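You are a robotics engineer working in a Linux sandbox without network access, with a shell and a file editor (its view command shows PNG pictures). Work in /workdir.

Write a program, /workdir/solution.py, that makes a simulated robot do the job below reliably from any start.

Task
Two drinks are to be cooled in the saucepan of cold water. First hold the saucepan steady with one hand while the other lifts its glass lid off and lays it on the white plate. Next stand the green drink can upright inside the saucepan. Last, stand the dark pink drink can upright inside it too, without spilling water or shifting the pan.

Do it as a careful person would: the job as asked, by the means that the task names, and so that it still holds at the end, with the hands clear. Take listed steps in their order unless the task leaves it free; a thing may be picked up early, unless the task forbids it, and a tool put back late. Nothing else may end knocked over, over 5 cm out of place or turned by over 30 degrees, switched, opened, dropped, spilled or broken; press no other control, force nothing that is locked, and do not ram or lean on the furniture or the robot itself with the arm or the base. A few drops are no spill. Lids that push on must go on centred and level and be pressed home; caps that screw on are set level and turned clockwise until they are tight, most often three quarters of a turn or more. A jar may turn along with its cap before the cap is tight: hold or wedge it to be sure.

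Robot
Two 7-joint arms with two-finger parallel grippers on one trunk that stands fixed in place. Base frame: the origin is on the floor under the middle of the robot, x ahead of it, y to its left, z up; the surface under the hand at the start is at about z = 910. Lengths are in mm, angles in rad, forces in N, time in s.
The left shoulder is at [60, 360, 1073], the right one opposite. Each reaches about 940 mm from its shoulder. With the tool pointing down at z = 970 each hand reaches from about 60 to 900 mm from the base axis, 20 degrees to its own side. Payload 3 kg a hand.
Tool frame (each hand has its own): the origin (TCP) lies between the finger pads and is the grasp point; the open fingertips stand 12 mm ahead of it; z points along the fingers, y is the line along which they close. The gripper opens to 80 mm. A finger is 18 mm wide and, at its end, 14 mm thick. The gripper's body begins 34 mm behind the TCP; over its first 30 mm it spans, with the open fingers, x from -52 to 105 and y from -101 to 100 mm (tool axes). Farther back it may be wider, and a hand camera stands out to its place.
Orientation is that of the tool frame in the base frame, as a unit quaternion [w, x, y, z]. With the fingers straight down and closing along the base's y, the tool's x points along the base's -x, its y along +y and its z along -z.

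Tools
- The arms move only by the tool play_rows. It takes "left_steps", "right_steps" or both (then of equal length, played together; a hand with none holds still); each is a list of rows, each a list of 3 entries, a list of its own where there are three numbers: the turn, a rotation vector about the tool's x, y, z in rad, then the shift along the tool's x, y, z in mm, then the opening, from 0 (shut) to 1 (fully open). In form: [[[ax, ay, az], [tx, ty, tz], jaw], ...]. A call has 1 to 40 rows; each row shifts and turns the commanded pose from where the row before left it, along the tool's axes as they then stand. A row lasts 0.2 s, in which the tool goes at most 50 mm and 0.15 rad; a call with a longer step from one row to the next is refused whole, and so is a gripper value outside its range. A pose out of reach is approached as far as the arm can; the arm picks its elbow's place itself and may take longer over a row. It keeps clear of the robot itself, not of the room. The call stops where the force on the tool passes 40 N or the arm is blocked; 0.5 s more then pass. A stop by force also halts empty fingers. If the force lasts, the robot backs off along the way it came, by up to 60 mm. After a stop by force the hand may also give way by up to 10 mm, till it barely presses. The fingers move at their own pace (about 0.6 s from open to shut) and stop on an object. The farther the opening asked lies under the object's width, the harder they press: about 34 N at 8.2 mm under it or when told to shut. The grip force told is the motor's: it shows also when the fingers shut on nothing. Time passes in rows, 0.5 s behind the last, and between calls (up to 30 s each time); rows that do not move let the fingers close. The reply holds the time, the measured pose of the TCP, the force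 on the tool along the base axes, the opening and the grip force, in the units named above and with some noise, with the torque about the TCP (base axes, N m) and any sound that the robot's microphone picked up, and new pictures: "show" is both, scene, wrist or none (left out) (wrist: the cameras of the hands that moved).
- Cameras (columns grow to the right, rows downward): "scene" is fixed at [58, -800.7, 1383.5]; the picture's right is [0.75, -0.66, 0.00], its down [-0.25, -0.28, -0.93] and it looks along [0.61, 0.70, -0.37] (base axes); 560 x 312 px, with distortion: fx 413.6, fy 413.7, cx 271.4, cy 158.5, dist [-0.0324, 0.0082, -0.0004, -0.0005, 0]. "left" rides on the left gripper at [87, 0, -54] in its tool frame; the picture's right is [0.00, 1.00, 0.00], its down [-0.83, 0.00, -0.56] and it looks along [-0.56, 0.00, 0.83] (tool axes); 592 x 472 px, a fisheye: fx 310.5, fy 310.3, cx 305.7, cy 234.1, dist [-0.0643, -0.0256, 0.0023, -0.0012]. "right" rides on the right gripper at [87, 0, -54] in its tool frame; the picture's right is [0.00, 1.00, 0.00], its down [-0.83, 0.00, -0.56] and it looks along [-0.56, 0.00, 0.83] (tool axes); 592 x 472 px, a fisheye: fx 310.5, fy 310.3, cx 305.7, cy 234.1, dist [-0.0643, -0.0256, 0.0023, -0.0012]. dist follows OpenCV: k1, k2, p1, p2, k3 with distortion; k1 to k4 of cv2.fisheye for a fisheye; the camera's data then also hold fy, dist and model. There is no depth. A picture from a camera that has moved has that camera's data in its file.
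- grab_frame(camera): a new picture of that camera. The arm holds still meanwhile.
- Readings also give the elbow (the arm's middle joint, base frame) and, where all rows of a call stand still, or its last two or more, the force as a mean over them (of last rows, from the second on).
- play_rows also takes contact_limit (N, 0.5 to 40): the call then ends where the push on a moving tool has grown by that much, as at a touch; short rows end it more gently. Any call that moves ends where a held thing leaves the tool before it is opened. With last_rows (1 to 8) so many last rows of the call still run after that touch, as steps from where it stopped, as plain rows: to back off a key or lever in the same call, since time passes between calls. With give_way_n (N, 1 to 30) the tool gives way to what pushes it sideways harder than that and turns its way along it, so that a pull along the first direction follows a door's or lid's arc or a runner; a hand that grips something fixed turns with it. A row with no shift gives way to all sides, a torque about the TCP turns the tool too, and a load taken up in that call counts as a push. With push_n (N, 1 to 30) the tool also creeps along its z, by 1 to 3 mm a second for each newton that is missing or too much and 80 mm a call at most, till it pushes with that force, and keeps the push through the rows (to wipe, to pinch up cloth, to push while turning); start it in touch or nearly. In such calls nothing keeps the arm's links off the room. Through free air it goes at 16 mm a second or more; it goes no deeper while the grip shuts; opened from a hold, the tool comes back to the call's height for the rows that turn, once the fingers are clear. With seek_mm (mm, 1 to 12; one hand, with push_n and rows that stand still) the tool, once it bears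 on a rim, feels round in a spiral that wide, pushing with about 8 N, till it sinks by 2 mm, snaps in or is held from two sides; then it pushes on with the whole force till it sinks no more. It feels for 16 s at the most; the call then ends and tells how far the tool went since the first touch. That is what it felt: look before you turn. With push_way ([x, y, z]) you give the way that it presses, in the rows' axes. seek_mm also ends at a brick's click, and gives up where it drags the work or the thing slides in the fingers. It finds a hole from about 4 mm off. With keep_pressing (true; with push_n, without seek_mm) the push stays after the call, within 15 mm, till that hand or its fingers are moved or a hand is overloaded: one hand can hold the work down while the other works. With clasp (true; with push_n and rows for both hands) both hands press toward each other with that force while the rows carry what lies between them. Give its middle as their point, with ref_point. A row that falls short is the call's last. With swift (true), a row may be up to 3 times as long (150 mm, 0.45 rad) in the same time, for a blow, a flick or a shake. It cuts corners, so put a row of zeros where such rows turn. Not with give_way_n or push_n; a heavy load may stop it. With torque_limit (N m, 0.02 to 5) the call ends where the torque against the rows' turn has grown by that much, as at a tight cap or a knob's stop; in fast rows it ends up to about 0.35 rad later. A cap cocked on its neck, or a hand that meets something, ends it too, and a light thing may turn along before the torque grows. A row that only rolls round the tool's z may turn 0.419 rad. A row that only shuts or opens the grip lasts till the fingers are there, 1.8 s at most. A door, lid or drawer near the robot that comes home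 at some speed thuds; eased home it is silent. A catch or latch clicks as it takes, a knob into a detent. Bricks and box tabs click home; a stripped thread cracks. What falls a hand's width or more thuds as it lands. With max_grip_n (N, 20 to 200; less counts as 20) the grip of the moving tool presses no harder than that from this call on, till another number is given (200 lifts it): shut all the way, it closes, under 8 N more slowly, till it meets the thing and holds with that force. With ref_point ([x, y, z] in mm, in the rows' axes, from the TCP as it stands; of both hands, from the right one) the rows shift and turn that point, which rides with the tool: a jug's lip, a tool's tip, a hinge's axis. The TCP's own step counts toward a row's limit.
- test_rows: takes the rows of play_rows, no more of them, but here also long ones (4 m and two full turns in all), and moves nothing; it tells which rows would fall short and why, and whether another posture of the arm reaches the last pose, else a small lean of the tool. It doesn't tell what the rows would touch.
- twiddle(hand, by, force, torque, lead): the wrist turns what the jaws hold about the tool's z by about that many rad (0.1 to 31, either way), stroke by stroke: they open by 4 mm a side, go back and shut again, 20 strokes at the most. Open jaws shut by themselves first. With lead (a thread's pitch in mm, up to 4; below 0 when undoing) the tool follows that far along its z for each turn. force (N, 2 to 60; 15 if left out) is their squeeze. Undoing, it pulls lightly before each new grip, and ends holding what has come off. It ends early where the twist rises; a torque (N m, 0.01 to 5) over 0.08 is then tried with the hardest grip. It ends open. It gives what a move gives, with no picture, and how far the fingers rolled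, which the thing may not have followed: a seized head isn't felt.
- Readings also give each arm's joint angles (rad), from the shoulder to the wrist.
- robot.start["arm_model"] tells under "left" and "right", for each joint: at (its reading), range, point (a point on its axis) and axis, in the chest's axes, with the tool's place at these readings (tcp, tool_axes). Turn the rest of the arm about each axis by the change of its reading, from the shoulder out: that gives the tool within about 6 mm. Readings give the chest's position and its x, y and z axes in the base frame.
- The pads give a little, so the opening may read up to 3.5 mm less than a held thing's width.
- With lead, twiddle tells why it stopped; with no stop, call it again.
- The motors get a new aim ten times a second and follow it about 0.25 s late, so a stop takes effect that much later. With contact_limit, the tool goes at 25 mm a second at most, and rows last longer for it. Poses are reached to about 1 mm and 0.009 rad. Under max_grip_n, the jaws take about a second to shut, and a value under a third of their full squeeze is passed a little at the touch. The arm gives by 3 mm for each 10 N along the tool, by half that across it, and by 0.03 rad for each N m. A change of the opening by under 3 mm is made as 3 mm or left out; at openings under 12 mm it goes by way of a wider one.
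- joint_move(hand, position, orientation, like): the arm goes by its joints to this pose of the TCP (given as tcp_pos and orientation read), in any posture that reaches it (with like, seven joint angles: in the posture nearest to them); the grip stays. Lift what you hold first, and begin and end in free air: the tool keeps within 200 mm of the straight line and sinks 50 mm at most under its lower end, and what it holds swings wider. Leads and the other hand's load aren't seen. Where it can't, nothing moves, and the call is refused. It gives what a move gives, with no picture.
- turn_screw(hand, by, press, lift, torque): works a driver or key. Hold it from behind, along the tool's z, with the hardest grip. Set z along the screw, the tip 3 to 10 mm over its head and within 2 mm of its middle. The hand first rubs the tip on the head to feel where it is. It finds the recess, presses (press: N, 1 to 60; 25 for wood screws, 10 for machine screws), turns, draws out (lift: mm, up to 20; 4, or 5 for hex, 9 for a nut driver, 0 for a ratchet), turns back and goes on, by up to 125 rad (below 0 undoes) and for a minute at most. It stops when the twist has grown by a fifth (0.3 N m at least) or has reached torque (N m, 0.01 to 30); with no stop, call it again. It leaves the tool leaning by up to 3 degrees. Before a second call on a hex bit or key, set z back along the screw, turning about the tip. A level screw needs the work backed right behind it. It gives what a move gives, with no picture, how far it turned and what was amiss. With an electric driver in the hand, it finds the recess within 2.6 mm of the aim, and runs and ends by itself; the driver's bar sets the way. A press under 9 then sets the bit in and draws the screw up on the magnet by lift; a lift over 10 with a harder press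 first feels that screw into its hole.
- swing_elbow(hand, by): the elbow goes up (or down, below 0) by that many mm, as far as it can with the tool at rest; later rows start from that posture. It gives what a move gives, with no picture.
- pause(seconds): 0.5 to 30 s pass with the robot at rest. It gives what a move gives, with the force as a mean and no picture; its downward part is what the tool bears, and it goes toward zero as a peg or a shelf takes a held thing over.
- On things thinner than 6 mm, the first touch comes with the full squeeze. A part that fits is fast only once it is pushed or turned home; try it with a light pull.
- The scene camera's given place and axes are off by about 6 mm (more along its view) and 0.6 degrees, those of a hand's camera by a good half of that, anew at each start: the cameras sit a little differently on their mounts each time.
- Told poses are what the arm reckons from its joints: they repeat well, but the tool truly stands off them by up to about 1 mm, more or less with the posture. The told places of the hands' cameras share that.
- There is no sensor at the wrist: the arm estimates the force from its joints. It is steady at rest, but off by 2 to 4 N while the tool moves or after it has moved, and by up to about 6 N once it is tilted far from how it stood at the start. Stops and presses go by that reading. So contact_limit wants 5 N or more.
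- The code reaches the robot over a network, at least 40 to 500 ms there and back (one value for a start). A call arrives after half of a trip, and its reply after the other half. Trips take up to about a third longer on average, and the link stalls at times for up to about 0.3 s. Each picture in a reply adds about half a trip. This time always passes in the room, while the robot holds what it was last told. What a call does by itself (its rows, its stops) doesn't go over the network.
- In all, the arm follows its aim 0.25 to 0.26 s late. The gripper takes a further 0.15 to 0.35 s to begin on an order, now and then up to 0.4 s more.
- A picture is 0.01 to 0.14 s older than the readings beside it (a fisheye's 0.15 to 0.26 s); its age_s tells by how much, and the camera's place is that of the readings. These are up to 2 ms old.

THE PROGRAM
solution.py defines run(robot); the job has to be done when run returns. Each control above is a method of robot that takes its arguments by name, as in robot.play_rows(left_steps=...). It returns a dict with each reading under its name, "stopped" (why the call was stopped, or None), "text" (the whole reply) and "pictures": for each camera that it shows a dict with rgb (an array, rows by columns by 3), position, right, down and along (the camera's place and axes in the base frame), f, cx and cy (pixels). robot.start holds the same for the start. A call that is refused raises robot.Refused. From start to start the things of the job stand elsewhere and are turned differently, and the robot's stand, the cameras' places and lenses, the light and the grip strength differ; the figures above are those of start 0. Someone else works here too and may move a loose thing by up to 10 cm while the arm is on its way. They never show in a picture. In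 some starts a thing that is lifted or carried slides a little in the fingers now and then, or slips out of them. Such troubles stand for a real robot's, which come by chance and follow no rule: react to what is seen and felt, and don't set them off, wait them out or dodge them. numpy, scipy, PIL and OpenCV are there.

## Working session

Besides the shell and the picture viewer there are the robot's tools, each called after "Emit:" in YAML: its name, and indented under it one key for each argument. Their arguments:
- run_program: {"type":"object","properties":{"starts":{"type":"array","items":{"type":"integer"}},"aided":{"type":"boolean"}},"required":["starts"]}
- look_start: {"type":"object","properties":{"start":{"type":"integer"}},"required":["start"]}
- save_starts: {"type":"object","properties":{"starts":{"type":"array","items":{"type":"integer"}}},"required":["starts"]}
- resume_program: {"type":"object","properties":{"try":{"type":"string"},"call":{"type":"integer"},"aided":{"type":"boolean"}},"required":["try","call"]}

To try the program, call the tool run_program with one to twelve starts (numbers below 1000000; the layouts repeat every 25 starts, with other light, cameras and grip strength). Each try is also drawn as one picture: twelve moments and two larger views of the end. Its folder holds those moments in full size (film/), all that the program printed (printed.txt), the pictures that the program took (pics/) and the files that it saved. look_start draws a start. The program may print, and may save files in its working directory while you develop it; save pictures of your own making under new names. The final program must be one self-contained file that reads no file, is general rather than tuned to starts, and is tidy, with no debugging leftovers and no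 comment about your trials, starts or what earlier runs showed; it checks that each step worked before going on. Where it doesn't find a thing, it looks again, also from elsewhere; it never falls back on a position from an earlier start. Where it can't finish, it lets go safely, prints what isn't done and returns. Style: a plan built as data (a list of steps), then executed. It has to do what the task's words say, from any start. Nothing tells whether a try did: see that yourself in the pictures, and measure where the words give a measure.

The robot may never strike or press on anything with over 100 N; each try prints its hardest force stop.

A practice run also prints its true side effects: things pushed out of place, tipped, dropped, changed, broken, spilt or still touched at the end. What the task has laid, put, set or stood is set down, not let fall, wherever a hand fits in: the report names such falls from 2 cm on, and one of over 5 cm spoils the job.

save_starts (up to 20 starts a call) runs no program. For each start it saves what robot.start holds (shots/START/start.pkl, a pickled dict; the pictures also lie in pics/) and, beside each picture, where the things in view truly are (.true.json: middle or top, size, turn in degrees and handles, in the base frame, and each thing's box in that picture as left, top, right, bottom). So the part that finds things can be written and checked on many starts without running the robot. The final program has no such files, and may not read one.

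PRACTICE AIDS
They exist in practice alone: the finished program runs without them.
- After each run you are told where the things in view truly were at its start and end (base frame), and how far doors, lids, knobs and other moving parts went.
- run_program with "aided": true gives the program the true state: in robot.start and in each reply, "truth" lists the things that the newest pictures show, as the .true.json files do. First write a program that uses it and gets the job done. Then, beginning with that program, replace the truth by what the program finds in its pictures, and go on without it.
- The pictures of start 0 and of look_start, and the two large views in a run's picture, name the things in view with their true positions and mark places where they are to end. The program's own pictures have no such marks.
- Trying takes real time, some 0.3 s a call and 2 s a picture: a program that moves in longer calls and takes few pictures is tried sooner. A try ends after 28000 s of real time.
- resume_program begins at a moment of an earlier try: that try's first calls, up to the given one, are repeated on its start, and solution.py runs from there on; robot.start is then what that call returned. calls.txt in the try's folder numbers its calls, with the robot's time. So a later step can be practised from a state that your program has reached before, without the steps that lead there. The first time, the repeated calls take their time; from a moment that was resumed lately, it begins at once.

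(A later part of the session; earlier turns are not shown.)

Emit:
run_program:
  starts: [22,23,28,33]
  aided: true

```text
start 22: the program ran to its end; ended at 727 s after 255 calls; force stops 0; side effects: none; picture: runs/016_start22/film.png
truly, at the start (base frame, mm): saucepan middle [523.0, -199.0, 959.0], turned -121.0 degrees; saucepan lid middle [565.0, -127.0, 1025.0], turned -121.0 degrees; greasy plate middle [578.0, 182.0, 920.0], turned -80.0 degrees; drink can middle [888.0, -127.0, 977.0], turned -102.0 degrees; saucepan top [565.0, -127.0, 915.0], turned -121.0 degrees; drink can middle [931.0, -247.0, 977.0], turned 111.0 degrees; dishwasher tablet middle [780.0, -291.0, 917.0], turned 90.0 degrees; dishwasher tablet middle [780.0, -231.0, 917.0], turned 115.0 degrees; dishwasher tablet middle [780.0, -171.0, 917.0], turned 140.0 degrees
truly, at the end (base frame, mm): saucepan middle [522.0, -199.0, 959.0], turned -120.0 degrees; saucepan lid middle [582.0, 177.0, 952.0], turned -89.0 degrees; greasy plate middle [578.0, 182.0, 920.0], turned -81.0 degrees; drink can middle [545.0, -96.0, 982.0], turned -124.0 degrees; drink can middle [585.0, -156.0, 982.0], turned -145.0 degrees; dishwasher tablet middle [780.0, -171.0, 917.0], turned 140.0 degrees; dishwasher tablet middle [780.0, -231.0, 917.0], turned 115.0 degrees; dishwasher tablet middle [780.0, -291.0, 917.0], turned 90.0 degrees
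truly, parts that move: top kitchen sink unit drawer slides from 0 (shut) to 475 (open) mm: 0 at the start, 0 to 0 on the way, 0 at the end; second kitchen sink unit drawer slides from 0 (shut) to 475 (open) mm: 0 at the start, 0 to 0 on the way, 0 at the end; tap spout turns from 0 (shut) to 60 (open) degrees: 0 at the start, 0 to 0 on the way, 0 at the end
Trying to hold the pan and lay its lid on the plate: FIXTURE put-back.
LID True
green can True
pink can True

start 23: the program ran to its end; ended at 829 s after 304 calls; force stops 0; side effects: none; picture: runs/016_start23/film.png
truly, at the start (base frame, mm): saucepan middle [481.0, -213.0, 959.0], turned -8.0 degrees; saucepan lid middle [398.0, -201.0, 1025.0], turned -8.0 degrees; greasy plate middle [480.0, 247.0, 920.0], turned 103.0 degrees; drink can middle [876.0, 282.0, 977.0], turned -66.0 degrees; drink can middle [860.0, -228.0, 977.0], turned 0.0 degrees; dishwasher tablet middle [730.0, -230.0, 917.0], turned 115.0 degrees; dishwasher tablet middle [730.0, -170.0, 917.0], turned 140.0 degrees; dishwasher tablet middle [730.0, -290.0, 917.0], turned 90.0 degrees
truly, at the end (base frame, mm): saucepan middle [482.0, -210.0, 959.0], turned -6.0 degrees; saucepan lid middle [481.0, 253.0, 952.0], turned 104.0 degrees; greasy plate middle [480.0, 246.0, 920.0], turned 102.0 degrees; drink can middle [430.0, -218.0, 982.0], turned -153.0 degrees; drink can middle [365.0, -181.0, 982.0], turned -43.0 degrees
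truly, parts that move: top kitchen sink unit drawer slides from 0 (shut) to 475 (open) mm: 0 at the start, 0 to 0 on the way, 0 at the end; second kitchen sink unit drawer slides from 0 (shut) to 475 (open) mm: 0 at the start, 0 to 0 on the way, 0 at the end; tap spout turns from 0 (shut) to 60 (open) degrees: 0 at the start, 0 to 0 on the way, 0 at the end; tap lever turns from 0 (shut) to 40 (open) degrees: -0 at the start, -0 to -0 on the way, -0 at the end; kitchen window handle turns from 0 (shut) to 90 (open) degrees: 0 at the start, 0 to 0 on the way, 0 at the end
Trying to hold the pan and lay its lid on the plate: FIXTURE put-back.
LID True
FIXTURE the load did not come to stand where it should
Trying to stand the green can in the pan: the green can has moved.
Trying to stand the green can in the pan: the green can has moved.
Trying to stand the green can in the pan: the green can has moved.
Trying to stand the green can in the pan: the green can has moved.
Trying to stand the green can in the pan: the green can has moved.
Trying to stand the green can in the pan: the green can has moved.
green can True
pink can True

start 28: the program ran to its end; ended at 691 s after 276 calls; force stops 0; side effects: can cherry tipped; picture: runs/016_start28/film.png
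truly, at the start (base frame, mm): saucepan middle [356.0, -88.0, 959.0], turned -167.0 degrees; saucepan lid middle [437.0, -70.0, 1025.0], turned -167.0 degrees; greasy plate middle [492.0, 218.0, 920.0], turned 116.0 degrees; drink can middle [696.0, 76.0, 977.0], turned 93.0 degrees; drink can middle [677.0, 193.0, 977.0], turned 59.0 degrees; dishwasher tablet middle [730.0, -121.0, 917.0], turned 140.0 degrees; dishwasher tablet middle [730.0, -181.0, 917.0], turned 115.0 degrees; dishwasher tablet middle [730.0, -241.0, 917.0], turned 90.0 degrees
truly, at the end (base frame, mm): saucepan middle [356.0, -89.0, 959.0], turned -168.0 degrees; saucepan lid middle [493.0, 227.0, 952.0], turned -85.0 degrees; greasy plate middle [492.0, 218.0, 920.0], turned 116.0 degrees; drink can middle [458.0, -100.0, 982.0], turned 75.0 degrees; drink can middle [415.0, -39.0, 982.0], turned -178.0 degrees
truly, parts that move: top kitchen sink unit drawer slides from 0 (shut) to 475 (open) mm: 0 at the start, 0 to 0 on the way, 0 at the end; second kitchen sink unit drawer slides from 0 (shut) to 475 (open) mm: 0 at the start, 0 to 0 on the way, 0 at the end; kitchen window handle turns from 0 (shut) to 90 (open) degrees: 0 at the start, 0 to 0 on the way, 0 at the end; tap spout turns from 0 (shut) to 60 (open) degrees: 0 at the start, 0 to 0 on the way, 0 at the end
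Trying to hold the pan and lay its lid on the plate: FIXTURE put-back.
LID True
green can True
Trying to stand the pink can in the pan: the pink can has moved.
Trying to stand the pink can in the pan: the pink can has moved.
Trying to stand the pink can in the pan: the pink can has moved.
Trying to stand the pink can in the pan: the pink can has moved.
Trying to stand the pink can in the pan: the pink can has moved.
Trying to stand the pink can in the pan: the pink can has moved.
pink can True

start 33: the program ran to its end; ended at 687 s after 258 calls; force stops 0; side effects: none; picture: runs/016_start33/film.png
truly, at the start (base frame, mm): saucepan middle [485.0, -147.0, 959.0], turned 18.0 degrees; saucepan lid middle [406.0, -172.0, 1025.0], turned 18.0 degrees; greasy plate middle [686.0, 278.0, 920.0], turned -93.0 degrees; drink can middle [841.0, 233.0, 977.0], turned -95.0 degrees; saucepan top [406.0, -172.0, 915.0], turned 18.0 degrees; drink can middle [910.0, -168.0, 977.0], turned -35.0 degrees; dishwasher tablet middle [730.0, -291.0, 917.0], turned 90.0 degrees; dishwasher tablet middle [730.0, -231.0, 917.0], turned 115.0 degrees; dishwasher tablet middle [730.0, -171.0, 917.0], turned 140.0 degrees; top kitchen sink unit drawer middle [616.0, -148.0, 786.0], slid to 0.0 (shut 0.0, open 475.0)
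truly, at the end (base frame, mm): saucepan middle [485.0, -144.0, 959.0], turned 19.0 degrees; saucepan lid middle [682.0, 279.0, 952.0], turned 24.0 degrees; greasy plate middle [680.0, 278.0, 920.0], turned -90.0 degrees; drink can middle [388.0, -137.0, 982.0], turned -139.0 degrees; drink can middle [425.0, -203.0, 982.0], turned 38.0 degrees; tap spout middle [842.0, 654.0, 1182.0], turned to 0.0 degrees (shut 0.0, open 60.0); tap lever middle [920.0, 594.0, 982.0], turned to -0.0 degrees (shut 0.0, open 40.0)
truly, parts that move: top kitchen sink unit drawer slides from 0 (shut) to 475 (open) mm: 0 at the start, 0 to 0 on the way, 0 at the end; second kitchen sink unit drawer slides from 0 (shut) to 475 (open) mm: 0 at the start, 0 to 0 on the way, 0 at the end; tap lever turns from 0 (shut) to 40 (open) degrees: -0 at the start, -0 to -0 on the way, -0 at the end; tap spout turns from 0 (shut) to 60 (open) degrees: 0 at the start, 0 to 0 on the way, 0 at the end
Trying to hold the pan and lay its lid on the plate: FIXTURE put-back.
Trying to hold the pan and lay its lid on the plate: the left hand was held up: stopped in row 5 (left hand): the held thing left the tool.
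Trying to hold the pan and lay its lid on the plate: neither hand has a way to move the lid.
Trying to hold the pan and lay its lid on the plate: neither hand has a way to move the lid.
LID True
FIXTURE the grip on the green can is not sound
green can True
Trying to stand the pink can in the pan: the pink can has moved.
pink can True
```

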